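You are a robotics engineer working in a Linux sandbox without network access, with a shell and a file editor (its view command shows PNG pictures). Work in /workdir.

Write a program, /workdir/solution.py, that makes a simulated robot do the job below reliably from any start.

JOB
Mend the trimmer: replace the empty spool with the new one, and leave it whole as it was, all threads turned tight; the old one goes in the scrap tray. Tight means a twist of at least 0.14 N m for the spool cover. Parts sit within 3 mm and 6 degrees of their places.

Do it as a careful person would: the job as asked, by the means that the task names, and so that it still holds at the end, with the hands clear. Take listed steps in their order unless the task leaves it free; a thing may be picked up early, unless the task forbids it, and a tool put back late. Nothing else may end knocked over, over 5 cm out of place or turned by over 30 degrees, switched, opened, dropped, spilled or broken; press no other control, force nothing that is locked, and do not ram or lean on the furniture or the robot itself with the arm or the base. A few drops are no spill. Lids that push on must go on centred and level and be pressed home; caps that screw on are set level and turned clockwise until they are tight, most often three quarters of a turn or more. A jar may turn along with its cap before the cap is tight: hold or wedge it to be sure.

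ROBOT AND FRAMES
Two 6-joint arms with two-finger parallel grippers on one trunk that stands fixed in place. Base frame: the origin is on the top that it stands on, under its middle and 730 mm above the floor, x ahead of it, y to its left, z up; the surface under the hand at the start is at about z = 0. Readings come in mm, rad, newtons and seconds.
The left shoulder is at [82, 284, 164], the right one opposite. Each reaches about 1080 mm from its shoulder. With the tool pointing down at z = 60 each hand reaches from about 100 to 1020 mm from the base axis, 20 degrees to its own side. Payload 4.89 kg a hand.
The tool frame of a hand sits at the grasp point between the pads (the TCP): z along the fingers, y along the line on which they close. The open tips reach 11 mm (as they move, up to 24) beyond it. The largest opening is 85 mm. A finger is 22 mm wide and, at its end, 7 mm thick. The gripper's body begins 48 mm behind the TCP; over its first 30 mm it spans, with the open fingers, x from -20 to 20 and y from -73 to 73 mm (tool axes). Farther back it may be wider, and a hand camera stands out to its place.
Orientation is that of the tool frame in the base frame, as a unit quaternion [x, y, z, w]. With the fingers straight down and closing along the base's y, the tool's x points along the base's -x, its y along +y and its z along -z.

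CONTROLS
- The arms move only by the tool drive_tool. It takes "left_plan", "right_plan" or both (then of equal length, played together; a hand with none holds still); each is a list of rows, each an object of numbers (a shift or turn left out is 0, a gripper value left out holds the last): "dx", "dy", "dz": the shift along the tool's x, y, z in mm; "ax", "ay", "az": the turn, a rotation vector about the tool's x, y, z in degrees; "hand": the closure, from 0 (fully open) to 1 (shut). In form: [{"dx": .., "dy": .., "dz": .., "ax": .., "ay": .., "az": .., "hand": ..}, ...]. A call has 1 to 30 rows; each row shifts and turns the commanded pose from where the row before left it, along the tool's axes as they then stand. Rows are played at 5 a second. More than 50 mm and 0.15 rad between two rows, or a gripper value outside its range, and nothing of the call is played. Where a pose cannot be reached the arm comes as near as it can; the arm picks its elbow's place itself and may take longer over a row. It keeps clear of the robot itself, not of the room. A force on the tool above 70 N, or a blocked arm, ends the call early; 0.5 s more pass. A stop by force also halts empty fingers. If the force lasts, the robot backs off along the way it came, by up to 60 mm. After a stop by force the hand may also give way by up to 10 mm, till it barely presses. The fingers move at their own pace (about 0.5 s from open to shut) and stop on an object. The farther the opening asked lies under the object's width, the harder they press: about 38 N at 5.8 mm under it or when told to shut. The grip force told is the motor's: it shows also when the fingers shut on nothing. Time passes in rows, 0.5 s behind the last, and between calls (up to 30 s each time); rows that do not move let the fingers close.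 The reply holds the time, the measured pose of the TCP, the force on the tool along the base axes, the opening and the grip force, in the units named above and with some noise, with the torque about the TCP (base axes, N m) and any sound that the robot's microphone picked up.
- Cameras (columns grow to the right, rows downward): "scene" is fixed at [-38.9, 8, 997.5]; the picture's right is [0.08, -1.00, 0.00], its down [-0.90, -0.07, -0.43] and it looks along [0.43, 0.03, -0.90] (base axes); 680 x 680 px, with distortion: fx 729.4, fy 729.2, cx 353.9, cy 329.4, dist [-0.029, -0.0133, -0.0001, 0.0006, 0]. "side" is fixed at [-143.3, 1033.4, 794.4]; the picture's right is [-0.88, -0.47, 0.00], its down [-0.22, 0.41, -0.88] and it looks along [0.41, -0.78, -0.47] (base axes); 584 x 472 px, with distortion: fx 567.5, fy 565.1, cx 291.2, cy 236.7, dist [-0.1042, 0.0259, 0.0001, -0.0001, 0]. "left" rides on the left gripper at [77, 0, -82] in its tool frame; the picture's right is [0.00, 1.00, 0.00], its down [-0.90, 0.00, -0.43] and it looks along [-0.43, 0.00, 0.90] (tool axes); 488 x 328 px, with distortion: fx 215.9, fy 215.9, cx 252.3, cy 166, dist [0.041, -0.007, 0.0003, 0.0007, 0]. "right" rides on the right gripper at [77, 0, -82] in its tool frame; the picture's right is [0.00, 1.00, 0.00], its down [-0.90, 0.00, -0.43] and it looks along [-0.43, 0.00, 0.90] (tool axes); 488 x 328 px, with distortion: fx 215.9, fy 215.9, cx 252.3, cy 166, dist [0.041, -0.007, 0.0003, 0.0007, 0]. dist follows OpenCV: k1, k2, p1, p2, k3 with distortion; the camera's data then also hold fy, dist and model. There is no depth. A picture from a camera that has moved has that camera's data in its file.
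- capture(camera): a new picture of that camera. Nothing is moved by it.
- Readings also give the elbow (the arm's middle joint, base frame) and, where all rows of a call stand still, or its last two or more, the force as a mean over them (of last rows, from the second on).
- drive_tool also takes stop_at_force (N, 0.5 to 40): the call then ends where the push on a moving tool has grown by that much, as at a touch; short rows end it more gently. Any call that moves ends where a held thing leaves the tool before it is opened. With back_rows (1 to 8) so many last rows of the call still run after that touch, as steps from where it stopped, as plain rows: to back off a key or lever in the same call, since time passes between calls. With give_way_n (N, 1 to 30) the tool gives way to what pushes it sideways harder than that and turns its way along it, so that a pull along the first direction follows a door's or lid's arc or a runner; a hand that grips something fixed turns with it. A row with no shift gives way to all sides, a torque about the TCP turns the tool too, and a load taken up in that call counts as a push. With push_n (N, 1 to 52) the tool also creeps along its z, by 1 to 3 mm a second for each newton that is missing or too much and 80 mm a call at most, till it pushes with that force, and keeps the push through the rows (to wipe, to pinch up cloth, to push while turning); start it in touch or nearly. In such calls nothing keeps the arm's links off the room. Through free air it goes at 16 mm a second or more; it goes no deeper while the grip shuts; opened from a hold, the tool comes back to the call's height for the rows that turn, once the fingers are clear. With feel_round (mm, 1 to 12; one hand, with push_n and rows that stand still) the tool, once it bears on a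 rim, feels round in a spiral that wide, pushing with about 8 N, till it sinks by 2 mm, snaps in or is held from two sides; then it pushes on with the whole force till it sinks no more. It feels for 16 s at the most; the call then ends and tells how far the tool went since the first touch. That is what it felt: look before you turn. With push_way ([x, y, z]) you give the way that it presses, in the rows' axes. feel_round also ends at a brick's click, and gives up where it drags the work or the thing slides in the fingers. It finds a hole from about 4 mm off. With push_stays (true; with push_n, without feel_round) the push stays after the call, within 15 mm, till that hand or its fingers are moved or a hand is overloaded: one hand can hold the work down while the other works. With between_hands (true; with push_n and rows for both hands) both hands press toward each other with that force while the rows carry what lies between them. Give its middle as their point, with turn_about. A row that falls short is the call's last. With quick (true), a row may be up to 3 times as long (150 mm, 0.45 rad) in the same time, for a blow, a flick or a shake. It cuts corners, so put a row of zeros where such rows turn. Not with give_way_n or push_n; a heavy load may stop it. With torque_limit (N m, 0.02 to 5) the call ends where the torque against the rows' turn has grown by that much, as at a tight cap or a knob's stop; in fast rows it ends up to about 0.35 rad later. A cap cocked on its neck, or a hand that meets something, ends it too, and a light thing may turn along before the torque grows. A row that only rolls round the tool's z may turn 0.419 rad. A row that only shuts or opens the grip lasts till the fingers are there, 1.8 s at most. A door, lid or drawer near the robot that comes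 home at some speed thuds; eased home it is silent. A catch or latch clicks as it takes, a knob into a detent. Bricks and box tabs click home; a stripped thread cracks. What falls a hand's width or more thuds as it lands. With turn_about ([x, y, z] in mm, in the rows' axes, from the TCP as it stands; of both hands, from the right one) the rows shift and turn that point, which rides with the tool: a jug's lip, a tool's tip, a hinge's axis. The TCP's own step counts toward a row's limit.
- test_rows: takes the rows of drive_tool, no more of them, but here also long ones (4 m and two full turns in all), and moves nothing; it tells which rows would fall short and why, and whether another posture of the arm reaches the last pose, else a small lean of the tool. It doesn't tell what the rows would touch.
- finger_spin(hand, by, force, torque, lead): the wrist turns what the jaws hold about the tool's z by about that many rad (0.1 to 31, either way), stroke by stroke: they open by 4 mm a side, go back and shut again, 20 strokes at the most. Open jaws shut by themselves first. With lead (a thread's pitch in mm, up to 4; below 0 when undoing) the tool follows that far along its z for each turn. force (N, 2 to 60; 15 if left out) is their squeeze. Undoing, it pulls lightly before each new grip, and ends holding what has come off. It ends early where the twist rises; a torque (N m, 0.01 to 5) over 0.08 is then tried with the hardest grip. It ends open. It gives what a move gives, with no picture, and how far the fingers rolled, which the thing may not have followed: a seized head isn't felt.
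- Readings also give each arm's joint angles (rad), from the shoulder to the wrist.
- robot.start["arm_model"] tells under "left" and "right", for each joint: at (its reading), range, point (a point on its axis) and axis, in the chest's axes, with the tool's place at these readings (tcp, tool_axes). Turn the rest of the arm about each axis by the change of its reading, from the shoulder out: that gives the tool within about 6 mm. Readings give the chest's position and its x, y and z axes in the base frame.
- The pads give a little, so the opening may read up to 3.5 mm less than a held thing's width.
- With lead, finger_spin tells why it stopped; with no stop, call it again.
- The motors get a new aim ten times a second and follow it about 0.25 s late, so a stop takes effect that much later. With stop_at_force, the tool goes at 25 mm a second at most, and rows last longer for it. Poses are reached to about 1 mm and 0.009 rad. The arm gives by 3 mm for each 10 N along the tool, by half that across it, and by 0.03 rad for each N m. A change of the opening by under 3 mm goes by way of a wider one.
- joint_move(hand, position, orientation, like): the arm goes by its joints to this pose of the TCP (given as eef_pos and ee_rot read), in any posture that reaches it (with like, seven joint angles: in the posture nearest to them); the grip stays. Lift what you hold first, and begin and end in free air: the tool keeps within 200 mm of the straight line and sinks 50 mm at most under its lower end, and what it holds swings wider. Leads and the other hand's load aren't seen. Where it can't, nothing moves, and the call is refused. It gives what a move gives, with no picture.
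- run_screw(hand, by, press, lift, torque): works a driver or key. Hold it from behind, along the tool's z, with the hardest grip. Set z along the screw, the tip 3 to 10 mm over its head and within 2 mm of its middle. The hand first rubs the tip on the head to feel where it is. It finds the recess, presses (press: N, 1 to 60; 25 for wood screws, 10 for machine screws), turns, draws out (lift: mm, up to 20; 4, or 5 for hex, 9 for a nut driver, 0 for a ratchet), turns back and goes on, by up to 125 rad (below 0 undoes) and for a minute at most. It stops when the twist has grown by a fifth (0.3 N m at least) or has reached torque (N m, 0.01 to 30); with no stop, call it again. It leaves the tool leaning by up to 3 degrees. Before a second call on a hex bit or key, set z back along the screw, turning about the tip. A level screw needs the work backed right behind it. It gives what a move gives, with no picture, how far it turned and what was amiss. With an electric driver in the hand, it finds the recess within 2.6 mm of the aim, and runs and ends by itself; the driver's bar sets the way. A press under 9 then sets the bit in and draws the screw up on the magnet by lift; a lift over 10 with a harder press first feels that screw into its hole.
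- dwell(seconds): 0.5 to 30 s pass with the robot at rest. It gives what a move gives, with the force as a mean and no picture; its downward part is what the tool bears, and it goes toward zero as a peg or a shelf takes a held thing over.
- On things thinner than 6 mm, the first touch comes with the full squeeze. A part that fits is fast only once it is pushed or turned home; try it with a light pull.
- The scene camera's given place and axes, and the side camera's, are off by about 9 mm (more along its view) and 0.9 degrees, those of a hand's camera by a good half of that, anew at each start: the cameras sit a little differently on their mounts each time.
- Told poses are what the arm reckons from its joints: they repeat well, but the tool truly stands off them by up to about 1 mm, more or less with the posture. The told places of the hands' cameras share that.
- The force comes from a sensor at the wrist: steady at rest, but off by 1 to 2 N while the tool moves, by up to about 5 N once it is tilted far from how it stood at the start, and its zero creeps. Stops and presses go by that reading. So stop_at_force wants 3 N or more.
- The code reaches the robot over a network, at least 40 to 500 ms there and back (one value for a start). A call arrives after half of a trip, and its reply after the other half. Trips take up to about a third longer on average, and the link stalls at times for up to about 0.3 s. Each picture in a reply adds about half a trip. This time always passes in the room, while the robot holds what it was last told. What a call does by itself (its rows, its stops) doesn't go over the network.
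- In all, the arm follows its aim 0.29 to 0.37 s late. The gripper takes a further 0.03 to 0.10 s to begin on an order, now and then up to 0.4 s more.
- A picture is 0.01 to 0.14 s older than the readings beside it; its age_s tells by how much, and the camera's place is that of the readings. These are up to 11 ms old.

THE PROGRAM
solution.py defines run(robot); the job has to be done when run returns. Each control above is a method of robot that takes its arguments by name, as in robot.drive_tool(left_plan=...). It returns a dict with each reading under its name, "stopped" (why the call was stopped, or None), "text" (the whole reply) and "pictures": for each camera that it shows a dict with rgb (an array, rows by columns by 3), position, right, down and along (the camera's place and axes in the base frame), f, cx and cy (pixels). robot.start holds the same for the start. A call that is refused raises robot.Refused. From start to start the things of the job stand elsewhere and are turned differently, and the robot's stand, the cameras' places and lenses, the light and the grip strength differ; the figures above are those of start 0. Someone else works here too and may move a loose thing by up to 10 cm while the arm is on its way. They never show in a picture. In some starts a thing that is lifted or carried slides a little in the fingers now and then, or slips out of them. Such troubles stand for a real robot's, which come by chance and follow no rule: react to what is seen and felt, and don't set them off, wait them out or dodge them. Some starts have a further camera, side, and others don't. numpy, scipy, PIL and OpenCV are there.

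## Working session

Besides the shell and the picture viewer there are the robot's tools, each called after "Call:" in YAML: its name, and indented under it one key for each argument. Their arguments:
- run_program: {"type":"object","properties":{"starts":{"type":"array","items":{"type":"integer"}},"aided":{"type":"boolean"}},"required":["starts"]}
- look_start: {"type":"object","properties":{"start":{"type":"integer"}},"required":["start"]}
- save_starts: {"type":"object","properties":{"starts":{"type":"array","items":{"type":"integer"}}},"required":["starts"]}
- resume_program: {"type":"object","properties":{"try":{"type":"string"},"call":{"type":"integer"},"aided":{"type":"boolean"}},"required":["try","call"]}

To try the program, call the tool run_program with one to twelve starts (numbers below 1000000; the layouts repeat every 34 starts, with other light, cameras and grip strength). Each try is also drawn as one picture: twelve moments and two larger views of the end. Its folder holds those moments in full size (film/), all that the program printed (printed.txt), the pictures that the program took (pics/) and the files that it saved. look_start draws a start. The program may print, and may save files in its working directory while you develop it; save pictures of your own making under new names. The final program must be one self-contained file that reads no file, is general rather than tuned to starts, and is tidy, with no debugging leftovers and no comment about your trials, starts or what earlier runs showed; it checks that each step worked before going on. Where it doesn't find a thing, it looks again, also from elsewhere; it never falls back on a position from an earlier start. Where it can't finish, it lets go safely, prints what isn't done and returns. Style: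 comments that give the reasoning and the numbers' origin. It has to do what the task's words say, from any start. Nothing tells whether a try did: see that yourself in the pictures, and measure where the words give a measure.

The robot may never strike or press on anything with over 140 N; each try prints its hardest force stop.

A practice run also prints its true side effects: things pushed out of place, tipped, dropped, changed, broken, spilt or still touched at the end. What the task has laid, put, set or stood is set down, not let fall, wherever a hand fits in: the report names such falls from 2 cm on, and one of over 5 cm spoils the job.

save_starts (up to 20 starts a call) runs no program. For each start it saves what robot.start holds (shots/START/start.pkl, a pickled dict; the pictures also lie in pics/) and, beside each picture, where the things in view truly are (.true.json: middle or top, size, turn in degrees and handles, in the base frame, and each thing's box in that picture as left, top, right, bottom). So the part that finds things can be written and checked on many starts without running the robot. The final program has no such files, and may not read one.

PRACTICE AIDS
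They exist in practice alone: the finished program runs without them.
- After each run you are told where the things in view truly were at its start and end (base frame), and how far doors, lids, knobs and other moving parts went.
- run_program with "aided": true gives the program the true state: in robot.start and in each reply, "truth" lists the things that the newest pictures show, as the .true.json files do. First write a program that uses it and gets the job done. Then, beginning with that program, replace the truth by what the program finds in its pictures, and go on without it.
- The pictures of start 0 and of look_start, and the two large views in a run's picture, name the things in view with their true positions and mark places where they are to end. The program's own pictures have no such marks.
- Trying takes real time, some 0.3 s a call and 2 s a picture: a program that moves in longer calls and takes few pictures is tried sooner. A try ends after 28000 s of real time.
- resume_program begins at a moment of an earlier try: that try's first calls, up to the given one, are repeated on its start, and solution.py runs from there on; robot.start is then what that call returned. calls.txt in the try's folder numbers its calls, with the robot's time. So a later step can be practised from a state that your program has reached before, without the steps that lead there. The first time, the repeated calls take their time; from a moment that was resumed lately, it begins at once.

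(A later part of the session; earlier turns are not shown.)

```bash
cd /workdir && cat src/a_vision.py
```

```text
"""Mend the trimmer: take its head apart, change the spool, put it together and tighten the cover.

The left hand does all the work and its camera does all the looking. Every part is a solid of
revolution of known size, so it is found by laying its outline over the edges in the pictures.
The camera sits differently on its mount each time; that is measured on the head first.
Lengths are in mm, angles in rad unless degrees are named, and poses are in the base frame.
"""
from dataclasses import dataclass
from functools import partial

import cv2
import numpy as np
from scipy.spatial.transform import Rotation

# ---------------------------------------------------------------------------------- geometry

AHEAD, LEFT, UP = np.eye(3)


def rot(vector):
    """Rotation matrix of a rotation vector."""
    return Rotation.from_rotvec(vector).as_matrix()


def ring(radius, z, count, phase=0.0):
    """Points spread evenly on a level circle about the z axis."""
    a = np.linspace(0, 2 * np.pi, count, endpoint=False) + phase
    return np.c_[radius * np.cos(a), radius * np.sin(a), np.full(count, z)]


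def apart(a, b):
    """The distance between places as seen from above."""
    return np.linalg.norm(np.asarray(a)[..., :2] - np.asarray(b)[..., :2], axis=-1)


class Pose:
    """Place p and axes R. A thing's own frame is at the middle of its foot, z up its axis."""

    def __init__(self, p, R=np.eye(3)):
        self.p, self.R = np.array(p, float), R

    def __matmul__(self, other):
        return Pose(self.carry(other.p), self.R @ other.R)

    def inverse(self):
        return Pose(-self.R.T @ self.p, self.R.T)

    def carry(self, points):
        return points @ self.R.T + self.p

    def shifted(self, shift):
        return Pose(self.p + shift, self.R)

    @property
    def axis(self):
        return self.R[:, 2]

    @property
    def tilt(self):
        return np.arccos(np.clip(self.axis[2], -1, 1))


class Shape:
    """The edges that a camera sees of a stack of cylinders, with or without a box under it.

    drums are the cylinders (radius, from z, to z), rims the circles that show as edges
    (radius, z), box is (half length, half width, height).
    """

    def __init__(self, drums=(), rims=(), box=None):
        self.drums, self.rims = drums, rims
        self.height = max([top for _, _, top in drums] or [box[2]])
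        self.radius = max([r for r, _, _ in drums] + [np.hypot(*box[:2]) if box else 0])
        edges = []
        for k, (r, z) in enumerate(rims):
            points = ring(r, z, int(np.clip(1.2 * r, 20, 48)), 0.3 * k)
            edges += [(point, np.cross(UP, point) / r, np.zeros(3)) for point in points]
        for k in range(4 if box else 0):
            # Of a box only the silhouette is sure to show: near sides at the foot, far ones on top.
            out, along, _ = rot(UP * k * np.pi / 2).T
            for s in np.linspace(-0.85, 0.85, 14) * box[1 - k % 2]:
                foot = out * box[k % 2] + along * s
                edges += [(foot, along, out), (foot + UP * box[2], along, -out)]
        self.points, tangents, self.facing = np.float32(edges).transpose(1, 0, 2)
        self.limbs = np.float32([(r, z, side) for r, foot, top in drums for side in (-1, 1)
                                 for z in np.arange(foot + 2.5, top - 2, 4)]).reshape(-1, 3)
        self.tangents = np.float32([*tangents, *[UP] * len(self.limbs)])
        self.hull = np.vstack([self.points] + [ring(r, z, 16) for r, *ends in drums for z in ends])

    def hides(self, points, eye):
        """Whether a cylinder lies on the line from each point to the eye (own frame)."""
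        x, y, z = np.moveaxis(points, -1, 0)
        dx, dy, dz = np.moveaxis(eye - points, -1, 0)
        dz = np.where(np.abs(dz) < 1e-3, 1e-3, dz)
        nearest = -(x * dx + y * dy) / (dx ** 2 + dy ** 2 + 1e-6)
        hidden = np.zeros(x.shape, bool)
        for r, foot, top in self.drums:
            # The cylinder is shrunk by 0.3 mm, so that it does not hide its own rims.
            a, b = (foot + 0.3 - z) / dz, (top - 0.3 - z) / dz
            first, last = np.maximum(np.minimum(a, b), 0), np.minimum(np.maximum(a, b), 1)
            t = np.clip(nearest, first, last)
            hidden |= (first < last) & (np.hypot(x + t * dx, y + t * dy) < r - 0.3)
        return hidden

    def edges(self, eyes):
        """Edge points for each eye (own frame), and which of them show."""
        eye = np.float32(eyes)[:, None]
        r, z, side = self.limbs.T
        off_axis = np.hypot(eye[..., 0], eye[..., 1]) + 1e-3
        a = np.arctan2(eye[..., 1], eye[..., 0]) + side * np.arccos(np.minimum(r / off_axis, 1))
        limbs = np.stack(np.broadcast_arrays(r * np.cos(a), r * np.sin(a), z), -1)
        points = np.hstack([np.broadcast_to(self.points, (len(eye), *self.points.shape)), limbs])
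        shown = np.hstack([((eye - self.points) * self.facing).sum(-1) >= 0,
                           off_axis > r + 0.2 * np.abs(eye[..., 2] - z)])
        return points, shown & ~self.hides(points, eye)


# --------------------------------------------------------------------------------- the things

BOARD = 12.0  # the top of the work board; the table is at z = 0


@dataclass(eq=False)
class Thing:
    """What is known of a thing beforehand. All sizes were measured in calibrated pictures."""
    name: str
    shape: Shape
    tint: tuple = None    # least and most log(red/green), log(blue/green), against the board's
    core: tuple = (0, 0)  # a circle (radius, z) inside its material, where the tint is read
    seat: float = 0       # height of its foot over the head's foot, when in place
    width: float = 0      # diameter where it is gripped
    grip: float = 0       # height of the TCP over its foot then: the tips stay 3 mm off a flange
    lean: float = 0       # the largest lean (degrees) in which the fingers can still get at it

    def middle(self, pose):
        return pose.carry(UP * self.shape.height / 2)

    def lowest(self, pose):
        return pose.carry(self.shape.hull)[:, 2].min()


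SPOOL = Shape([(42.5, 0, 27), (14.7, 27, 45.7)], [(42.4, 2), (42.5, 27), (14.7, 45.7), (5.9, 45.7)])
OLD_SPOOL = Thing('empty spool', SPOOL, ((-.12, -.10), (.05, .12)), (32, 20), 58, 29.4, 54, 110)
NEW_SPOOL = Thing('new spool', SPOOL, ((.30, -.70), (1.1, .15)), (32, 20), 58, 29.4, 54, 110)
SPRING = Thing('spring', Shape([(9.9, 0, 20)], [(9.7, 0.8), (9.9, 20.5), (7.6, 21)]),
               ((-.14, -.08), (.10, .20)), (8, 11), 104, 20, 27, 90)
BUTTON = Thing('button', Shape([(23.4, 0, 3), (19.9, 3, 31), (10, 31, 36)], [(23.4, 0), (23.4, 2.9), (19.9, 30.8)]),
               ((.00, -1.2), (.30, -.45)), (12, 22), 98, 40, 33, 180)
COVER = Thing('cover', Shape([(51.5, 0, 10.7), (27.8, 10.7, 31.8)],
                             [(51.5, 0), (51.5, 10.7), (27.8, 31.8), (20.5, 31.8)]),
              ((-.14, .00), (.03, .20)), (42, 8), 79, 55.6, 33.5, 70)
TRAY = Thing('scrap tray', Shape(box=(60, 60, 30)), ((-.60, -.40), (-.12, .10)), (56, 26))
SPINDLE_TOP = 120  # over the head's foot


def head_with(parts):
    """The head on its plate, with these parts in place."""
    drums, rims = [(47.3, 54, 82)], [(47.3, 86)]
    if BUTTON not in parts:
        rims.append((4.3, SPINDLE_TOP))
    if not parts:
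        rims.append((43.9, 86))
    for part in parts:
        drums += [(r, part.seat + foot, part.seat + top) for r, foot, top in part.shape.drums]
        rims += [(r, part.seat + z) for r, z in part.shape.rims]
    return Thing('head', Shape(drums, rims, box=(53, 59, 23)))


# ----------------------------------------------------------------------------------- pictures

def sample(image, px):
    """The image's values at the pixel places px (..., n, 2); zero outside it."""
    rows = np.float32(px).reshape(-1, px.shape[-2], 2)
    return cv2.remap(image, rows, None, cv2.INTER_LINEAR).reshape(px.shape[:-1] + image.shape[2:])


class View:
    """A picture freed of distortion. Its values are logarithms, so that shade does not matter."""

    def __init__(self, picture, mount):
        self.f, self.centre = picture['f'], np.array([picture['cx'], picture['cy']])
        self.told = Pose(picture['position'], Rotation.from_matrix(
            np.c_[picture['right'], picture['down'], picture['along']]).as_matrix())
        self.remount(mount)
        rgb = np.float32(picture['rgb'])
        lens, ideal = (np.array([[self.f, 0, self.centre[0]], [0, fy, self.centre[1]], [0, 0, 1]])
                       for fy in (picture.get('fy', self.f), self.f))
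        rows, columns = rgb.shape[:2]
        x, y = cv2.initUndistortRectifyMap(lens, np.float64(picture.get('dist', np.zeros(5))), None,
                                           ideal, (columns, rows), cv2.CV_32FC1)
        rgb = np.maximum(cv2.remap(rgb, x, y, cv2.INTER_CUBIC, borderMode=cv2.BORDER_REPLICATE), 0)
        self.open = np.float32((x > 3) & (x < columns - 4) & (y > 3) & (y < rows - 4))
        # Ten counts are added before the logarithm to keep the grain of dark places down.
        colour = np.log(cv2.GaussianBlur(rgb, (0, 0), 1.4) + 10)
        self.light = np.log(cv2.GaussianBlur(rgb.mean(2), (0, 0), 0.7) + 10)
        self.tint = colour[..., [0, 2]] - colour[..., [1]]
        layers = np.dstack([self.light, 1.5 * self.tint])
        self.gx, self.gy = cv2.Sobel(layers, -1, 1, 0) / 8, cv2.Sobel(layers, -1, 0, 1) / 8
        self.slope = np.sqrt((self.gx ** 2 + self.gy ** 2).sum(2))
        self.faint = 2.5 * (np.percentile(self.slope, 30) + 0.002)  # an edge just out of the grain
        # Edge directions with their angle doubled: either sign of an edge counts alike, and
        # edges of all directions, as in clutter, add up to nothing.
        self.ways = np.dstack([(self.gx ** 2 - self.gy ** 2).sum(2), 2 * (self.gx * self.gy).sum(2)])
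        self.ways /= np.float32(self.slope ** 2 + self.faint ** 2)[..., None]

    def remount(self, mount):
        """Correct the camera's told pose by a shift and a rotation vector in its own axes."""
        self.camera = self.told @ Pose(mount[:3], rot(mount[3:]))

    def project(self, points):
        q = self.camera.inverse().carry(points)
        return q[..., :2] / np.maximum(q[..., 2:], 1) * self.f + self.centre

    def on_level(self, px, z):
        """Where the rays through the pixels px meet the level z."""
        rays = np.c_[(px - self.centre) / self.f, np.ones(len(px))] @ self.camera.R.T
        return self.camera.p + rays * (z - self.camera.p[2]) / np.minimum(rays[:, 2:], -0.05)

    def blank(self, points):
        """Leave out of account the part of the picture that a convex body covers."""
        hull = cv2.convexHull(np.int32(np.clip(self.project(points), -2000, 2000)))
        cv2.fillConvexPoly(self.open, hull, 0)
        cv2.polylines(self.open, [hull], True, 0, 5)

    def outlines(self, shape, places, R):
        """For a shape with the axes R at each place: edge points, their pixels and normals, and which show."""
        points, shown = shape.edges((self.camera.p - places) @ R)
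        turn = np.float32(R.T @ self.camera.R)
        q = points @ turn + np.float32(self.camera.inverse().carry(places))[:, None]
        xy = q[..., :2] / np.maximum(q[..., 2:], 1)
        along = shape.tangents @ turn
        along = along[:, :2] - xy * along[:, 2:]
        length = np.linalg.norm(along, axis=-1) + 1e-6
        normals = along[..., ::-1] * np.float32([1, -1]) / length[..., None]
        return points, xy * self.f + self.centre, normals, shown & (q[..., 2] > 10) & (length > 0.25)

    def outline(self, shape, pose):
        """The edge points in the open, their pixels and normals, and their share of all that show."""
        points, px, normals, shown = (a[0] for a in self.outlines(shape, pose.p[None], pose.R))
        keep = shown & (sample(self.open, px) > 0.99)
        return points[keep], px[keep], normals[keep], keep.sum() / max(shown.sum(), 1)

    def edge_offsets(self, px, normals, reach):
        """How far along each normal the likeliest edge lies, and how well it can be trusted (0 to 1)."""
        s = np.arange(-2 * reach - 1, 2 * reach + 1.01, 0.5)
        sideways = np.array([-1.5, 0, 1.5])[:, None, None] * normals[:, ::-1] * [1, -1]
        at = (px + sideways)[:, :, None] + s[:, None] * normals[:, None]
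        gx, gy = sample(self.gx, at).mean(0), sample(self.gy, at).mean(0)
        across = gx * normals[:, None, :1] + gy * normals[:, None, 1:]
        power = np.sqrt(np.maximum((2 * across ** 2 - gx ** 2 - gy ** 2).sum(-1), 0))
        a, b, c = power[:, :-2], power[:, 1:-1], power[:, 2:]
        k = np.argmax(((b > a) & (b >= c)) * np.sqrt(b) * np.exp(-0.5 * (s[1:-1] / reach) ** 2), 1)
        a, b, c = (x[np.arange(len(k)), k] for x in (a, b, c))
        peak = (b > a) & (b >= c)
        vertex = 0.25 * (c - a) / np.maximum(2 * b - a - c, 1e-9)
        return s[k + 1] + peak * vertex, peak * b ** 2 / (b ** 2 + self.faint ** 2)

    def clear_around(self, shape, middles):
        """How plain the ground is (0 to 1) just around a shape whose middle is at each of these places."""
        halo = ring(np.hypot(shape.radius, shape.height / 2) + 6, 0, 24) @ self.camera.R.T
        slope = sample(self.slope, self.project(middles[:, None] + halo))
        return 1 - np.mean(slope ** 2 / (slope ** 2 + (2 * self.faint) ** 2), 1)

    def has_tint(self, thing, tint):
        return ((tint >= thing.tint[0]) & (tint <= thing.tint[1])).all(-1)

    def support(self, thing, pose):
        """How well the picture bears out a thing at a pose: the share of its outline with an edge on it."""
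        _, px, normals, share = self.outline(thing.shape, pose)
        if share < 0.3:
            return 0
        if thing.tint:
            core = self.project(pose.carry(ring(*thing.core, 24)))
            core = core[sample(self.open, core) > 0.99]
            if not len(core) or not self.has_tint(thing, np.median(sample(self.tint, core), 0)):
                return 0
        offsets, trust = self.edge_offsets(px, normals, 1.5)
        # The worst of four directions counts, as one long straight edge suits many outlines.
        weights = (normals @ ring(1, 0, 8)[:4, :2].T) ** 4
        shares = trust * np.exp(-0.5 * offsets ** 2) @ weights / (weights.sum(0) + 0.5)
        return shares.min() * min(1, share / 0.6)


# ------------------------------------------------------------------------------------ fitting

MOUNT_SPREAD = (4, 4, 10, 0.012, 0.012, 0.012)  # about 5 mm and half a degree, more along the view


def fit(shape, guess, views, spread, mount=None, reaches=(4, 3, 2, 1.5, 1, 1)):
    """The pose near a guess at which a shape's outline lies best on the edges of all views.

    spread tells how far off the guess may be: three shifts and three turns in the guess's own
    axes, 0 for what is fixed. Edges are sought within a reach (pixels) that shrinks from round
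    to round. Given a mount (six numbers), that is fitted too and changed in place.
    """
    spread = np.r_[spread, np.zeros(6) if mount is None else MOUNT_SPREAD]
    free = np.flatnonzero(spread)
    x = np.r_[np.zeros(6), np.zeros(6) if mount is None else mount]
    middle = Pose(UP * shape.height / 2)

    def adopt(x):
        if mount is not None:
            mount[:] = x[6:]
            for view in views:
                view.remount(mount)
        return guess @ middle @ Pose(x[:3], rot(x[3:6])) @ middle.inverse()

    for reach in reaches:
        pose = adopt(x)
        seen = [(view, *view.outline(shape, pose)[:3]) for view in views]
        seen = [entry for entry in seen if len(entry[1])]
        if not seen:
            break
        miss, trust = np.hstack([view.edge_offsets(px, normals, reach) for view, _, px, normals in seen])
        slopes = []
        for nudge in 0.01 * np.diag(spread)[free]:
            pose = adopt(x + nudge)
            slopes.append(np.hstack([((view.project(pose.carry(points)) - px) * normals).sum(1) / 0.01
                                     for view, points, px, normals in seen]))
        slopes, step = np.array(slopes), np.zeros(len(free))
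        for _ in range(4):  # least squares, weighted anew so that stray edges drop out
            weighted = slopes * trust / (1 + (2 * (miss - step @ slopes) / reach) ** 2) ** 2
            step = np.linalg.solve(weighted @ slopes.T + np.eye(len(free)), weighted @ miss - x[free] / spread[free])
        x[free] += step * spread[free]
    return adopt(x)


def candidates(thing, view, attitudes, level, around, within):
    """The likeliest few poses of a thing that rests on a level, near a place, in one of some attitudes.

    Its outline is drawn once for each tile of 16 pixels and slid over that tile in steps of 2.
    """
    rows, columns = view.open.shape
    wanted = view.open * (view.has_tint(thing, view.tint) if thing.tint else 1)
    tiles = np.mgrid[8:columns:16, 8:rows:16].reshape(2, -1).T
    window = int(20 + 2 * thing.shape.radius * view.f / (view.camera.p[2] - level))
    tiles = tiles[(sample(cv2.blur(np.float32(wanted), (window, window)), tiles) > 0.05)
                  & (apart(view.on_level(tiles, level + thing.shape.height / 2), around) < within)]
    if not len(tiles):
        return []
    shifts = np.mgrid[-8:8:2, -8:8:2].reshape(2, -1).T
    ways = cv2.GaussianBlur(view.ways * view.open[..., None], (0, 0), 1.3)
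    ways = np.pad(ways[..., 0] + 1j * ways[..., 1], 16).astype(np.complex64)
    found = []
    for R in attitudes:
        middle = R[:, 2] * thing.shape.height / 2
        z = level - (thing.shape.hull @ R[2]).min() + middle[2]
        _, px, normals, shown = view.outlines(thing.shape, view.on_level(tiles, z) - middle, R)
        px = np.clip(np.rint(px), -8, [columns + 7, rows + 7]).astype(int) + 16
        cells = (px @ [1, columns + 32])[..., None] + shifts @ [1, columns + 32]
        weights = shown * (normals[..., 0] - 1j * normals[..., 1]) ** 2
        scores = (weights[:, None] @ ways.take(cells))[:, 0].real / (shown.sum(1, keepdims=True) + 5)
        middles = view.on_level(tiles + shifts[scores.argmax(1)], z)
        scores = scores.max(1) * view.clear_around(thing.shape, middles) ** 2
        found += [(scores[k], middles[k], Pose(middles[k] - middle, R)) for k in np.argsort(-scores)[:6]]
    chosen = []
    for _, middle, pose in sorted(found, key=lambda entry: -entry[0]):
        # At most three for one place, so that other places get their turn.
        if len(chosen) < 6 and sum(apart(middle, other) < 30 for other, _ in chosen) < 3:
            chosen.append((middle, pose))
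    return [pose for _, pose in chosen]


def leaning(*degrees):
    """Attitudes of an axis that leans by these angles, to all sides, about 17 degrees apart."""
    return [rot(hinge * tilt) for tilt in np.radians(degrees)
            for hinge in ring(1, 0, int(np.ceil(21 * np.sin(tilt) + 1e-3)))]


def ways_to_rest(thing):
    """How a thing may lie: attitudes, the level under it, the spread for the fit, and a weight.

    A leaning outline has more freedom to fit by chance, so it has to fit better to be believed.
    """
    if not thing.grip:  # the head and the tray stand flat, turned any way
        turns = [rot(UP * yaw) for yaw in np.radians(np.arange(0, 180, 10))]
        return [(turns, BOARD, (5, 5, 8, 0, 0, 0.1), 1)]
    flat, free = (4, 4, 0.5, 0, 0, 0), (5, 5, 5, 0.1, 0.1, 0)
    fallen = leaning(*(tilt for tilt in (30, 50, 70, 90, 110, 180) if tilt <= thing.lean))
    return [(leaning(0), 0, flat, 1), (leaning(0), BOARD, flat, 1),
            (leaning(0), 20, (5, 5, 8, 0, 0, 0), 0.88),  # in the tray, or on the head's plate
            (leaning(13), 0, free, 0.88),                # over the edge of the board
            (fallen, BOARD / 2, free, 0.8)]


def ranked(thing, views, around, within):
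    """The poses of a thing near a place that all views bear out, with their scores, best first."""
    found = []
    for attitudes, level, spread, weight in ways_to_rest(thing):
        for guess in candidates(thing, views[-1], attitudes, level, around, within):
            pose = fit(thing.shape, guess, views, spread)
            supports = [view.support(thing, pose) for view in views]
            clear = views[-1].clear_around(thing.shape, thing.middle(pose)[None])[0]
            found.append((weight * np.prod(supports) ** (1 / len(views)) * min(1, clear / 0.75), pose))
    return sorted(found, key=lambda entry: -entry[0])
```

```bash
cd /workdir && sed -n 1,420p src/b_job.py
```

```text
def find(thing, views, around, within):
    """The best of those poses, if it is good enough: chance fits of two views stay under 0.3."""
    found = ranked(thing, views, around, within)
    return found[0][1] if found and found[0][0] > 0.3 else None


class Ground:
    """Where the board lies bare, on a 5 mm grid, from a view of it from high up."""

    def __init__(self, view, middle):
        grid = middle + np.moveaxis(np.mgrid[-300:301:5, -450:451:5, 0:1], 0, -1)[:, :, 0]
        px = view.project(grid)
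        brightness = np.median(sample(view.light, view.project(middle + ring(110, 0, 36))))
        # Wood is 0.2 off the board's tint; coloured lamps shift that by up to 0.08, shade dims it by 0.6.
        bare = ((np.linalg.norm(view.tint, axis=2) < 0.13) & (view.light > brightness - 0.8)
                & (cv2.blur(view.slope, (3, 3)) < view.faint + 0.03))
        bare = np.uint8(sample(view.open * bare, px) > 0.9)
        self.places = grid.reshape(-1, 3)
        self.room = 5 * cv2.distanceTransform(np.pad(bare, 1), cv2.DIST_L2, 5)[1:-1, 1:-1].ravel()

    def take_up(self, place, radius):
        self.room = np.minimum(self.room, apart(self.places, place) - radius)

    def free_spot(self, radius, posts, near):
        """A place with 50 mm to spare around a part, or the most there is, and not far from near."""
        room = np.min([self.room] + [apart(self.places, place) - r for place, r, _ in posts], 0) - radius
        best = np.argmax(np.minimum(room, 50) - 0.1 * apart(self.places, near))
        if room[best] < 0:
            raise Setback('the board has no free spot')
        return self.places[best]


# ------------------------------------------------------------------------------------ the arm

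class Setback(Exception):
    """A step did not work out; it may when it is tried again."""


DOWN = np.diag([-1.0, 1.0, -1.0])  # the tool's axes with the fingers down, the camera toward the robot


def pointing_down(place, z, yaw=0):
    """The pose of the tool over a place, turned by yaw degrees."""
    return Pose([place[0], place[1], z], rot(UP * np.radians(yaw)) @ DOWN)


def fingertip(opening):
    """How far the tips reach past the TCP: 11 mm when open, 24 when shut, on links of 57.5 mm."""
    return np.sqrt(57.5 ** 2 - (opening / 2 - 5.5) ** 2) - 33


def finger(opening, side):
    """Corners of a convex body around a finger and its links, in the tool's frame."""
    tip = fingertip(opening)
    corners = ((10, 0, tip), (10, 7, tip), (11, 0, tip - 38), (20, -3, -48), (20, 28, -48), (20, 28, -70), (20, -20, -70))
    return np.array([(face * x, side * (opening / 2 + y), z) for x, y, z in corners for face in (-1, 1)])


class Arm:
    """Moves one arm to poses. Rows add to the commanded pose, so that is kept as aim."""

    def __init__(self, robot, side):
        self.robot, self.side, self.reply = robot, side, robot.start
        self.aim = self.pose

    def reading(self, name):
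        return np.array(self.reply[f'{self.side}_{name}'], float)

    @property
    def pose(self):
        return Pose(self.reading('eef_pos'), Rotation.from_quat(self.reading('ee_rot')).as_matrix())

    @property
    def opening(self):
        return float(self.reading('gripper_width'))

    def play(self, rows, **options):
        """Drive the rows; tells whether something stopped them."""
        for first in range(0, len(rows), 30):
            plan = rows[first:first + 30]
            self.reply = self.robot.drive_tool(**{f'{self.side}_plan': plan}, **options)
            if self.reply['stopped']:
                self.aim = self.pose
                return True
            for row in plan:
                values = [row.get(name, 0) for name in ('dx', 'dy', 'dz', 'ax', 'ay', 'az')]
                self.aim = self.aim @ Pose(values[:3], rot(np.radians(values[3:])))
        return False

    def rows_to(self, goal, step):
        """Rows along a straight line. Turns are reckoned from DOWN, so the wrist never winds up."""
        start, end = (Rotation.from_matrix(pose.R @ DOWN).as_rotvec() for pose in (self.aim, goal))
        count = int(max(np.linalg.norm(goal.p - self.aim.p) / step, np.linalg.norm(end - start) / 0.13)) + 1
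        poses = [Pose(self.aim.p + t * (goal.p - self.aim.p), rot(start + t * (end - start)) @ DOWN)
                 for t in np.linspace(0, 1, count + 1)]
        steps = [a.inverse() @ b for a, b in zip(poses, poses[1:])]
        return [dict(zip(('dx', 'dy', 'dz', 'ax', 'ay', 'az'),
                         map(float, [*s.p, *Rotation.from_matrix(s.R).as_rotvec(degrees=True)]))) for s in steps]

    def move(self, goal, step=30):
        """Go through free air; a last still row lets the arm come to rest."""
        if self.play(self.rows_to(goal, step) + [{}]):
            raise Setback(f'the move was stopped: {self.reply["stopped"]}')
        if np.linalg.norm(self.pose.p - goal.p) > 6 or np.trace(self.pose.R.T @ goal.R) < 2.99:
            self.aim = self.pose
            raise Setback('the arm does not reach the pose')

    def move_finely(self, goal):
        """The arm stops up to 1 mm off its aim, but reads its pose better than that: aim off."""
        self.move(goal)
        for _ in range(3):
            if apart(self.pose.p, goal.p) < 0.45:
                break
            self.move(self.aim.shifted(0.8 * (goal.p - self.pose.p)))

    def feel(self, shift, force=5):
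        """Shift slowly; tells whether the hand met something on the way."""
        return self.play(self.rows_to(self.aim.shifted(shift), 4), stop_at_force=force)

    def grip(self, opening):
        self.play([{'hand': float(np.clip(1 - opening / 85, 0, 1))}, {}, {}])

    def spin(self, **options):
        """finger_spin; tells why it stopped."""
        self.reply = self.robot.finger_spin(hand=self.side, **options)
        self.aim = self.pose
        return self.reply['stopped'] or ''


# ------------------------------------------------------------------------------------ the job

HIGH = 330   # TCP heights: over everything on the table, and with the whole board in view;
CARRY = 215  # with a spool, which hangs 54 mm below, 13 mm over the whole head;
LOOK = 190   # with the empty fingers well over the head
SLIDE = 16   # a part that slides farther than this between the pads drops out
THREAD = 5   # the cover rests this much higher until its 1.5 turns of 3 mm are screwed down
PITCH = 3
LEAN = 0.68  # leaning by 39 degrees, the tool still keeps its camera off the board
YAWS = range(-135, 136, 15)  # turns of the tool (degrees) that are within the wrist's range


class Mender:
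    """Does the job, and keeps track of where things are."""

    def __init__(self, robot):
        self.robot, self.arm = robot, Arm(robot, 'left')
        self.mount, self.white = np.zeros(6), np.zeros(2, np.float32)
        self.head, self.ground = None, None
        self.stack = [OLD_SPOOL, SPRING, BUTTON, COVER]  # the parts on the head, from below
        self.loose = {}                                  # the last known pose of each other thing
        self.held, self.in_hand = None, None             # a part, and its pose in the tool's frame
        self.bad_ways = []                               # tool poses in which the hand was stopped

    # Looking

    def look(self):
        view = View(self.robot.capture(camera='left')['pictures']['left'], self.mount)
        view.tint -= self.white
        for side in (-1, 1):
            view.blank(self.arm.pose.carry(finger(self.arm.opening, side)))
        if self.held:
            hull = (self.arm.pose @ self.in_hand).carry(self.held.shape.hull)
            view.blank(np.vstack([hull, hull - UP * SLIDE]))
        return view

    def look_from(self, tool):
        self.travel(tool)
        return self.look()

    def lookout(self, place):
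        """The pose for a close look at a place. A held part hides the middle of the picture, so
        then the hand goes on until its camera, 77 mm behind the TCP, is right over the place."""
        return pointing_down(place + 85 * AHEAD, CARRY) if self.held else pointing_down(place, LOOK)

    def search(self, thing, place):
        """Find a thing: where it was last seen, then from high up, then from all around.

        Each look is a pair of views 70 mm apart. That tells the height, so the pictures on the
        leaflet are not taken for things, and it fails on a thing that is just being moved.
        """
        lookouts = [(pointing_down(place, HIGH), 350)]
        lookouts += [(pointing_down((x, y), HIGH, yaw), 1000) for x, y, yaw in (
            (320, 100, 0), (300, 280, 70), (320, -120, -70), (230, 100, 0), (400, 100, -110))]
        if self.head:
            lookouts.insert(0, (self.lookout(place), 150))
        for tool, within in lookouts:
            try:
                views = [self.look_from(tool @ Pose(70 * LEFT)), self.look_from(tool)]
            except Setback:
                self.check_grip()
                continue
            pose = find(thing, views, place, within)
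            if pose:
                return pose, views
        raise Setback(f'the {thing.name} is not to be seen')

    def locate(self, thing, place):
        """Search until the thing is seen from right above; gives its pose and those views."""
        for _ in range(4):
            pose, views = self.search(thing, place)
            place = thing.middle(pose)
            if np.linalg.norm(self.arm.pose.p - self.lookout(place).p) < 40:
                return pose, views
        raise Setback(f'the {thing.name} does not stay put')

    def survey(self):
        """Find the head, calibrate the camera on it, and see where the rest is."""
        whole = head_with(self.stack[2:])
        rough, _ = self.search(whole, np.array([320, 100, 0]))
        # A shift of the camera on its mount turns with the hand, while the head stays put: views
        # with the hand turned both ways, and from two heights, tell the two apart.
        views = [self.look_from(pointing_down(rough.p, z, yaw))
                 for z, yaw in ((200, -110), (260, 0), (200, 110), (200, 0))]
        places = [max((fit(whole.shape, rough.shifted(shift), [view], (8, 8, 10, 0, 0, 0.03), reaches=(8, 6, 4, 3, 2))
                       for shift in [0, *ring(8, 0, 5)]), key=lambda pose: view.support(whole, pose)).p
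                  for view in views]
        equations = np.vstack([np.c_[AHEAD, LEFT, -view.told.R] for view in views])
        x, y, *shift = np.linalg.lstsq(equations, np.ravel(places - UP * BOARD), rcond=None)[0]
        mount = np.r_[shift, 0, 0, 0]
        head = fit(whole.shape, Pose([x, y, BOARD], rough.R), views, (3, 3, 0, 0, 0, 0.03), mount)
        if min(view.support(whole, head) for view in views) < 0.35:
            raise Setback('the views of the head do not agree')
        self.mount, self.head = mount, head

        view = self.look_from(pointing_down(head.p - 20 * AHEAD, HIGH))
        white = np.median(sample(view.tint, view.project(head.carry(ring(110, 0, 36)))), 0)
        view.tint -= white
        self.white += white
        self.ground = Ground(view, head.p)
        views = [view, self.look_from(pointing_down(head.p - 70 * (AHEAD + LEFT), HIGH))]
        for thing in (NEW_SPOOL, TRAY):
            self.loose[thing] = find(thing, views, head.p, 600) or self.locate(thing, head.p)[0]

    def review_head(self):
        """The head stands loose and creeps when it is worked on: see where it is now."""
        head = head_with(self.stack[-2:] if BUTTON in self.stack else self.stack)
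        for _ in range(4):
            view = self.look_from(self.lookout(self.head.p))
            now = fit(head.shape, self.head, [view], (3, 3, 0, 0, 0, 0.05))
            if view.support(head, now) < 0.3:
                now, _ = self.locate(head, self.head.p)
            moved = apart(self.head.p, now.p) > 2.5
            if moved or not self.held:  # the view past a held part is 1 mm less exact
                self.head = Pose([*now.p[:2], BOARD], now.R)
            if not moved:
                return
        raise Setback('the head does not stay put')

    def seat(self, part):
        return self.head.p + UP * part.seat

    def seen_in_seat(self, part):
        """How far above its seat a part is seen, if it is there and level; the parts have 2 mm of play."""
        view = self.look_from(self.lookout(self.head.p))
        seat = self.seat(part)
        pose = fit(part.shape, Pose(seat + 2 * UP), [view], (2, 2, 4, 0.04, 0.04, 0), reaches=(3, 2, 1.5, 1, 1))
        there = view.support(part, pose) > 0.3 and apart(pose.p, seat) < 4 and pose.tilt < 0.07
        return pose.p[2] - seat[2] if there else np.inf

    def note_if_seated(self, part):
        """Look whether a part that is out of the hand is in its place on the head."""
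        if self.seen_in_seat(part) < THREAD + 2:
            del self.loose[part]
            self.stack.append(part)

    # Moving among the things

    def top(self):
        """The height of what sticks up highest from the head."""
        return BOARD + max([SPINDLE_TOP] + [part.seat + part.shape.height for part in self.stack])

    def posts(self, without=None):
        """What is in the hand's way, as upright cylinders (place, radius, top)."""
        posts = [(np.array([25, 0]), 50, HIGH),  # the robot's own trunk
                 (self.head.p, 80, BOARD + 25), (self.head.p, 52, BOARD + 90), (self.head.p, 25, self.top())]
        # The plate's outline does not tell on which side the shaft sticks out, so both are kept clear.
        posts += [(self.head.carry(AHEAD * x), 18, BOARD + 60) for x in (-110, -80, 80, 110)]
        return posts + [(thing.middle(pose), thing.shape.radius, pose.carry(thing.shape.hull)[:, 2].max())
                        for thing, pose in self.loose.items() if thing is not without]

    def roomiest(self, tools, opening, part):
        """Of some tool poses at a part, the one that keeps the hand clearest and the wrist least turned."""
        body = [(x, y, z) for x in (-20, 20) for y in (-73, -40, 0, 40, 73) for z in (-48, -78)]
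        camera = [(x, y, -67) for x in (55, 100) for y in (-25, 25)]
        hand = np.vstack([finger(opening, -1), finger(opening, 1), body, camera, ring(45, -100, 12)])

        def cost(tool):
            points = tool.carry(hand)
            gaps = np.array([np.maximum(apart(points, place) - r, points[:, 2] - top)
                             for place, r, top in self.posts(part)])
            stopped = sum(apart(tool.p, bad.p) < 20 and np.trace(tool.R.T @ bad.R) > 2.4 for bad in self.bad_ways)
            return (np.maximum(15 - gaps, 0) ** 2).sum() + 500 * stopped - 10 * np.trace(tool.R @ DOWN)
        return min(tools, key=cost)

    def fills_grip(self, part):
        """Pads give by up to 3.5 mm; the button may be held by its flange, which is 7 mm wider."""
        return -4.5 < self.arm.opening - part.width < 9

    def check_grip(self):
        if self.held and not self.fills_grip(self.held):
            raise Setback(f'the {self.held.name} slipped out')

    def travel(self, goal):
        """Go up, across and down again, and make sure that a held part came along."""
        z = max(CARRY if self.held else LOOK, min(self.arm.aim.p[2], goal.p[2]))
        if apart(self.arm.aim.p, goal.p) > 8 or np.trace(self.arm.aim.R.T @ goal.R) < 2.95:
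            if self.arm.aim.p[2] < z - 3:
                self.arm.move(self.arm.aim.shifted(UP * (z - self.arm.aim.p[2])), step=15)
            if goal.p[2] < z:
                self.arm.move(goal.shifted(UP * (z - goal.p[2])))
        self.arm.move(goal, step=15 if goal.p[2] < self.arm.aim.p[2] else 30)
        self.check_grip()

    # Taking

    def reach_for(self, part, tool):
        """Bring the open fingers down around a part, gently."""
        self.arm.grip(part.width + 22)
        self.travel(tool @ Pose(-40 * UP))
        self.arm.move_finely(tool @ Pose(-40 * UP))
        if self.arm.feel(tool.axis * 40, force=6) or np.linalg.norm(self.arm.pose.p - tool.p) > 5:
            self.bad_ways.append(tool)
            raise Setback(f'the hand does not get to the {part.name}')
        self.arm.move_finely(tool)

    def pinch(self, part):
        self.arm.grip(0)
        if not self.fills_grip(part):
            raise Setback(f'the fingers did not close on the {part.name}')

    def close_on(self, part, pose):
        self.pinch(part)
        # The fingers centre the part between them. Its own turn about its axis does not matter.
        seen = self.arm.pose.inverse() @ pose
        swivel = np.arctan2(-seen.axis[0], -seen.axis[2])
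        self.held, self.in_hand = part, Pose(seen.p * [1, 0, 1], rot(LEFT * swivel) @ DOWN)

    def take_from_head(self, part):
        self.review_head()
        seat = self.seat(part)
        self.reach_for(part, pointing_down(seat, seat[2] + part.grip))
        self.close_on(part, Pose(seat))
        if part is COVER and not any('come off' in self.arm.spin(by=-20, force=30, lead=-PITCH) for _ in range(3)):
            raise Setback('the cover does not come off its thread')
        # The head stands loose, and a part that hangs on would lift it.
        if self.arm.feel(UP * 20, force=8):
            self.check_grip()
            raise Setback(f'the {part.name} does not come free')
        self.stack.remove(part)

    def take_loose(self, part):
        pose, views = self.locate(part, part.middle(self.loose[part]))
        self.loose[part] = pose
        opening = part.width + 22
        self.arm.grip(opening)
        self.travel(self.roomiest(self.grasps(part, pose), opening, part) @ Pose(-50 * UP))
        pose = find(part, views + [self.look()], part.middle(pose), 35)
        if not pose:
            raise Setback(f'the {part.name} is no longer where it was seen')
        self.loose[part] = pose
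        self.reach_for(part, self.roomiest(self.grasps(part, pose), opening, part))
        view = self.look()
        now = fit(part.shape, pose, [view], (2, 2, 0, 0, 0, 0), reaches=(3, 2, 1))
        if apart(now.p, pose.p) > 2.5 or view.support(part, now) < 0.2:
            raise Setback(f'the {part.name} is not between the fingers')
        self.close_on(part, pose)
        del self.loose[part]

    def take(self, part):
        """Get a part into the hand, upright, from wherever it is."""
        if part in self.stack:
            self.take_from_head(part)
        elif self.held is not part:
            self.take_loose(part)
        if self.in_hand.tilt < np.pi - 0.35:
            self.lay_aside(part)
            raise Setback(f'the {part.name} had fallen over, and is set down for a new grip')

    def grasps(self, part, pose):
        """Tool poses that take a part: along its axis, turned any way, unless it has fallen over."""
        if pose.tilt < LEAN:
            lean = Rotation.align_vectors([pose.axis], [UP])[0].as_matrix()
            return [Pose(pose.p, lean) @ pointing_down((0, 0), part.grip, yaw) for yaw in YAWS]
        # Then the tool leans toward its top as far as it may, so that leaning the other way stands
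        # it up. The tips go 3 mm past its axis, half a finger's width above their usual place.
        toward = np.degrees(np.arctan2(pose.axis[1], pose.axis[0]))
        pads = pose.carry(UP * (part.grip - fingertip(part.width) + 11))
        return [Pose(pads, rot(rot(UP * np.radians(way)) @ LEFT * LEAN))
                @ pointing_down((0, 0), fingertip(part.width) - 3, way + flip)
                for way in (YAWS if pose.tilt > 2.8 else [toward]) for flip in (0, 180)
                if abs((way + flip + 180) % 360 - 180) <= max(YAWS)]

    # Putting

    def tool_for(self, place, yaw=0):
        """The tool pose that has the held part on a place, as upright as the tool's lean allows."""
        swivel = np.arctan2(-self.in_hand.axis[0], -self.in_hand.axis[2])
        part = Pose(place, rot(UP * np.radians(yaw)) @ rot(LEFT * (swivel - np.clip(swivel, -LEAN, LEAN))))
        return part.shifted(UP * (place[2] - self.held.lowest(part))) @ self.in_hand.inverse()

    def height_over(self, place):
        return self.held.lowest(self.arm.pose @ self.in_hand) - place[2]

    def lower(self, place, free, yaw=0):
        """Lower the held part from so far over a place until it bears; tells how far above the place that is."""
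        self.travel(self.tool_for(place + UP * free, yaw))
        self.arm.move_finely(self.tool_for(place + UP * free, yaw))
        bears = self.arm.feel(-UP * (free + 15))
        self.check_grip()
        if not bears:
            raise Setback(f'the {self.held.name} finds nothing to stand on')
        return self.height_over(place)

    def goes_home(self, seat, free):
        """Lower the held part to its seat. It has to pass rims with about 1 mm to spare; where it
        catches on one it feels round for the way, and is then lowered along the middle again."""
        above = self.lower(seat, free)
        while above > 2:
```

```bash
cd /workdir && sed -n 421,900p src/b_job.py; cat dev/harness.py; cat dev/sum.py
```

```text
            self.arm.play([{}] * 5, push_n=8, feel_round=3)
            self.check_grip()
            caught, above = above, self.height_over(seat)
            if above > 2:
                above = self.lower(seat, above + 1)
                if above > caught - 1.5:
                    return False
        return True

    def let_go(self):
        part, self.held = self.held, None
        self.loose[part] = self.arm.pose @ self.in_hand
        self.arm.grip(part.width + 22)
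        self.arm.move(self.arm.aim @ Pose(-40 * UP), step=15)

    def lay_aside(self, part):
        spot = self.ground.free_spot(max(part.shape.radius, 30), self.posts(part), self.head.p)
        tools = {self.tool_for(spot, yaw): yaw for yaw in YAWS}
        yaw = tools[self.roomiest(tools, part.width + 22, part)]
        if self.lower(spot, 50, yaw) > SLIDE + 3:
            self.ground.take_up(spot, 30)
            raise Setback(f'the spot for the {part.name} is not free')
        self.let_go()

    # The steps

    def make_way(self):
        """The right hand starts over the board; it waits high over its own side of the table."""
        right = Arm(self.robot, 'right')
        right.play([{}])
        right.aim = right.pose
        right.move(pointing_down((420, -380), 420))

    def take_off(self, part):
        self.take(part)
        self.lay_aside(part)

    def scrap(self, part):
        self.take(part)
        tray = self.loose[TRAY] = self.locate(TRAY, self.loose[TRAY].p)[0]
        # The tray's floor is 4 mm thick and its rim 30 mm high.
        if self.lower(tray.p, 35 + SLIDE) > 7 + SLIDE:
            raise Setback(f'the {part.name} does not get into the tray')
        self.let_go()
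        self.loose[TRAY], views = self.locate(TRAY, tray.p)
        pose = find(part, views, self.loose[TRAY].p, 60)
        # Inside its 112 mm the 85 mm spool is at most 19 mm from the middle.
        if not pose or apart(pose.p, self.loose[TRAY].p) > 22:
            raise Setback(f'the {part.name} is not in the tray')
        self.loose[part] = pose

    def put_on(self, part):
        if part not in self.stack:
            self.take(part)
            self.review_head()
            seat = self.seat(part) + UP * THREAD * (part is COVER)
            if not self.goes_home(seat, self.top() + SLIDE - seat[2]):
                # It is stuck, or it has slid in the fingers. A new grip mends both.
                self.lay_aside(part)
                raise Setback(f'the {part.name} does not go home, and is set down for a new grip')
            self.let_go()
            self.note_if_seated(part)
            if part not in self.stack:
                raise Setback(f'the {part.name} does not sit in its place')
        self.review_head()

    def screw_down(self):
        """Turn the cover in strokes of the wrist, then ease it up to its stop; tells whether it got tight.

        It runs at 0.04 N m, stiffens to 0.25 over the last 25 degrees and then stops hard.
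        0.35 N m is sure to be over the 0.14 asked, and far from the 0.85 that turn the head.
        """
        seat = self.seat(COVER)
        self.reach_for(COVER, pointing_down(seat, seat[2] + THREAD + COVER.grip, 110))
        for _ in range(5):  # its 540 degrees take three strokes
            self.arm.move_finely(pointing_down(seat, self.arm.pose.p[2], 110))
            self.arm.play([{}] * 3)
            idle = self.arm.reading('torque')[2]
            self.pinch(COVER)
            stiff = self.arm.play([{'az': 8.0, 'dz': PITCH * 8 / 360}] * 27, torque_limit=0.1)
            tight, steps = False, 20 * stiff
            while steps and not tight:
                self.arm.play([{'az': 2.0}, {}, {}, {}])
                tight, steps = self.arm.reading('torque')[2] - idle > 0.35, steps - 1
            self.arm.grip(COVER.width + 22)
            if tight:
                return True
        return False

    def tighten(self):
        self.put_on(COVER)
        # A cover that is cocked on its thread gets tight too, but stays high.
        if not self.screw_down() or self.seen_in_seat(COVER) > THREAD / 2:
            self.take_off(COVER)
            raise Setback('the cover does not come down tight, and is taken off again')

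    # The whole

    def recover(self):
        """After a setback: get clear, and take note of a part that was lost."""
        self.arm.play([{}] * 2)
        self.arm.aim = self.arm.pose
        part = self.held
        lost = part and not self.fills_grip(part)
        if lost or part in self.stack:
            self.held = None
        if lost:
            self.stack = [other for other in self.stack if other is not part]
            self.loose[part] = Pose([*self.arm.pose.p[:2], BOARD])
        if not self.held:
            self.arm.grip(min(85, max(self.arm.opening + 10, 45)))
        self.arm.move(self.arm.aim.shifted(UP * max(CARRY - self.arm.aim.p[2], 0)), step=15)
        if lost and apart(self.arm.pose.p, self.head.p) < 50:
            self.note_if_seated(part)

    def withdraw(self):
        """End with empty hands, high over the table."""
        for _ in range(3):
            try:
                self.recover()
                if self.held:
                    self.lay_aside(self.held)
                return self.arm.move(self.arm.aim.shifted(UP * (HIGH - self.arm.aim.p[2])))
            except (Setback, self.robot.Refused) as why:
                print(f'withdraw: {why}')

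    def mend(self):
        """Do the steps in turn, each until it has worked; gives the ones that are left undone."""
        steps = [('move the right hand out of the way', self.make_way),
                 ('find the head, the new spool and the tray', self.survey)]
        steps += [(f'take the {part.name} off', partial(self.take_off, part)) for part in (COVER, BUTTON, SPRING)]
        steps += [('put the empty spool in the tray', partial(self.scrap, OLD_SPOOL))]
        steps += [(f'put the {part.name} on', partial(self.put_on, part)) for part in (NEW_SPOOL, SPRING, BUTTON, COVER)]
        steps += [('tighten the cover', self.tighten)]
        setbacks = 0
        while steps and setbacks < 8:
            try:
                if setbacks:
                    self.recover()
                steps[0][1]()
                steps, setbacks = steps[1:], 0
            except (Setback, self.robot.Refused) as why:
                print(f'{steps[0][0]}: {why}')
                setbacks += 1
        return [name for name, _ in steps]


def run(robot):
    mender = Mender(robot)
    undone = mender.mend()
    mender.withdraw()
    print('Not done: ' + '; '.join(undone) if undone else 'The trimmer is mended.')


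# ======================= DEV HARNESS (not part of the final program) =======================
import pickle, builtins, time as _time, traceback
np.set_printoptions(precision=2, suppress=True, linewidth=200)
_TN = {'cover': 'spool cover', 'button': 'bump button', 'spring': 'coil spring', 'new spool': 'new spool', 'empty spool': 'empty spool', 'scrap tray': 'scrap tray', 'head': 'trimmer head'}
_G = dict(truth=[], t=0, m=None, n=0, calls=0)
def log(*a):
    with open('out.txt', 'a') as f: builtins.print('%6.1f c%d p%d' % (_G['t'], _G['calls'], _G['n']), *a, file=f)
def print(*a):
    log('PRINT', *a); builtins.print('%.0f' % _G['t'], *a)
class _Proxy:
    def __init__(s, r): s._r = r; s.start = r.start; s.Refused = r.Refused
    def __getattr__(s, k):
        f = getattr(s._r, k)
        def g(**kw):
            out = f(**kw); _G['calls'] += 1
            _G['t'] = out.get('time', _G['t'])
            if 'truth' in out and k == 'capture': _G['truth'] = out['truth']
            if k == 'capture':
                m = _G['m']; _G['n'] += 1
                pickle.dump((traceback.extract_stack()[-4].name, out, {k: v for k, v in m.arm.reply.items() if k not in ('pictures', 'text')}, m.mount.copy(), m.white.copy()), open('log.pkl', 'ab'))
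            elif out.get('stopped'): log('  stop', k, out['stopped'].replace('stopped in ', '').replace('(left hand): ', '').replace('the force on the tool changed', 'F')[:40], out['left_eef_pos'], out['left_ft_force'], out['left_torque'], out['left_gripper_width'])
            if 'sound' in out.get('text', '').lower() or 'heard' in out.get('text', '').lower(): log('  sound', [l for l in out['text'].split('\n') if 'sound' in l.lower() or 'heard' in l.lower()])
            return out
        return g
def _true(thing):
    for t in _G['truth']:
        if t['name'] == _TN[thing.name] and 'centre' in t: return t
def _err(thing, pose):
    t = _true(thing)
    if not t: return '(no truth) %s tilt %.0f' % (thing.middle(pose), np.degrees(pose.tilt))
    if thing.name == 'head': return 'err %s' % (pose.p - np.array(t['centre']) + [35, 0, 60])
    h = dict(cover=16, button=19, spring=11).get(thing.name, 15 if thing is TRAY else 23)
    return 'err %s tilt %.0f/%s at %s' % (pose.carry(UP * h) - t['centre'], np.degrees(pose.tilt), t['tilt'], t['centre'])
_ranked = ranked
def ranked(thing, views, around, within, *a, **k):
    t0 = _time.process_time(); out = _ranked(thing, views, around, within, *a, **k)
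    other = [s for s, p in out if apart(thing.middle(p), thing.middle(out[0][1])) > 25][:1]
    log(' ranked', thing.name, len(views), 'w', within, *(['%.2f' % out[0][0], _err(thing, out[0][1])] if out else ['none']), 'other', np.array(other), '%.1fs' % (_time.process_time() - t0))
    return out
_support = View.support
def _sup(self, thing, pose):
    s = _support(self, thing, pose); who = traceback.extract_stack()[-2].name
    if who in ('review_head', 'take_loose', 'put_on_head', 'seen_in_seat'): log('  support', who, thing.name, '%.2f' % s, _err(thing, pose))
    return s
View.support = _sup
def _wrap(name, after):
    f = getattr(Mender, name)
    def g(self, *a, **k):
        before = self.in_hand; out = f(self, *a, **k); after(self, out, before, *a); return out
    setattr(Mender, name, g)
_wrap('lower', lambda m, out, b, *a: log(' lower', m.held.name, a[0], 'above %.1f' % out, 'off', (m.arm.pose @ m.in_hand).p[:2] - a[0][:2], a[2:]))
_wrap('close_on', lambda m, out, b, *a: log(' closed', a[0].name, m.arm.opening, m.in_hand.p, 'F', m.arm.reading('ft_force'), 'yaw %.0f' % np.degrees(np.arctan2(-m.arm.pose.R[0, 1], m.arm.pose.R[1, 1]))))
_wrap('survey', lambda m, out, b: log(' survey', m.mount, m.head.p, m.white))
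_wrap('seen_in_seat', lambda m, out, b, part: log(' seat', part.name, '%.1f' % out))
_wrap('goes_home', lambda m, out, b, seat, free: log(' home', m.held.name, out, '%.1f' % m.height_over(seat)))
_wrap('screw_down', lambda m, out, b: log(' tight', out, m.arm.pose.p))
def _final(m):
    if not m.head: return
    m.look_from(pointing_down(m.head.p + 70 * LEFT, LOOK)); m.look_from(pointing_down(m.head.p, LOOK))
_init = Mender.__init__
def _i(self, r): _init(self, r); _G['m'] = self
Mender.__init__ = _i
_run = run
def run(robot):
    t0 = _time.process_time()
    _run(_Proxy(robot))
    log('cpu %.0f' % (_time.process_time() - t0))
import sys,glob,re
for d in sorted(sum([glob.glob('/workdir/runs/%s*'%a) for a in sys.argv[1:]],[])):
    try: L=open(d+'/out.txt').read().split('\n')
    except FileNotFoundError: continue
    low=[(m[1][:6],float(m[2])) for l in L for m in [re.search(r' lower (.*?) \[.*above (\S+)',l)] if m]
    seat=[(m[1][:3],float(m[2])) for l in L for m in [re.search(r' seat (.*) (\S+)$',l)] if m]
    sup=[float(m[1]) for l in L for m in [re.search(r'support review_head head (\S+)',l)] if m]
    sup2=[float(m[2]) for l in L for m in [re.search(r'support (take_loose|seen_in_seat) \D+ (\d\S+)',l)] if m]
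    rk=[(float(m[2]),m[1][:6]) for l in L for m in [re.search(r'ranked (.*?) \d w \d+ (\d\S+)',l)] if m]
    print(d.split('/')[-1],'low',' '.join('%.1f'%v for _,v in low),'| seat',' '.join('%.1f'%v for _,v in seat),'| minsup',min(sup or [0]),min(sup2 or [0]),'rank',sorted(rk)[:2])
    for l in L:
        if 'PRINT' in l and 'mended' not in l or 'sound' in l or 'DROP' in l: print('     ',l[:200])
```

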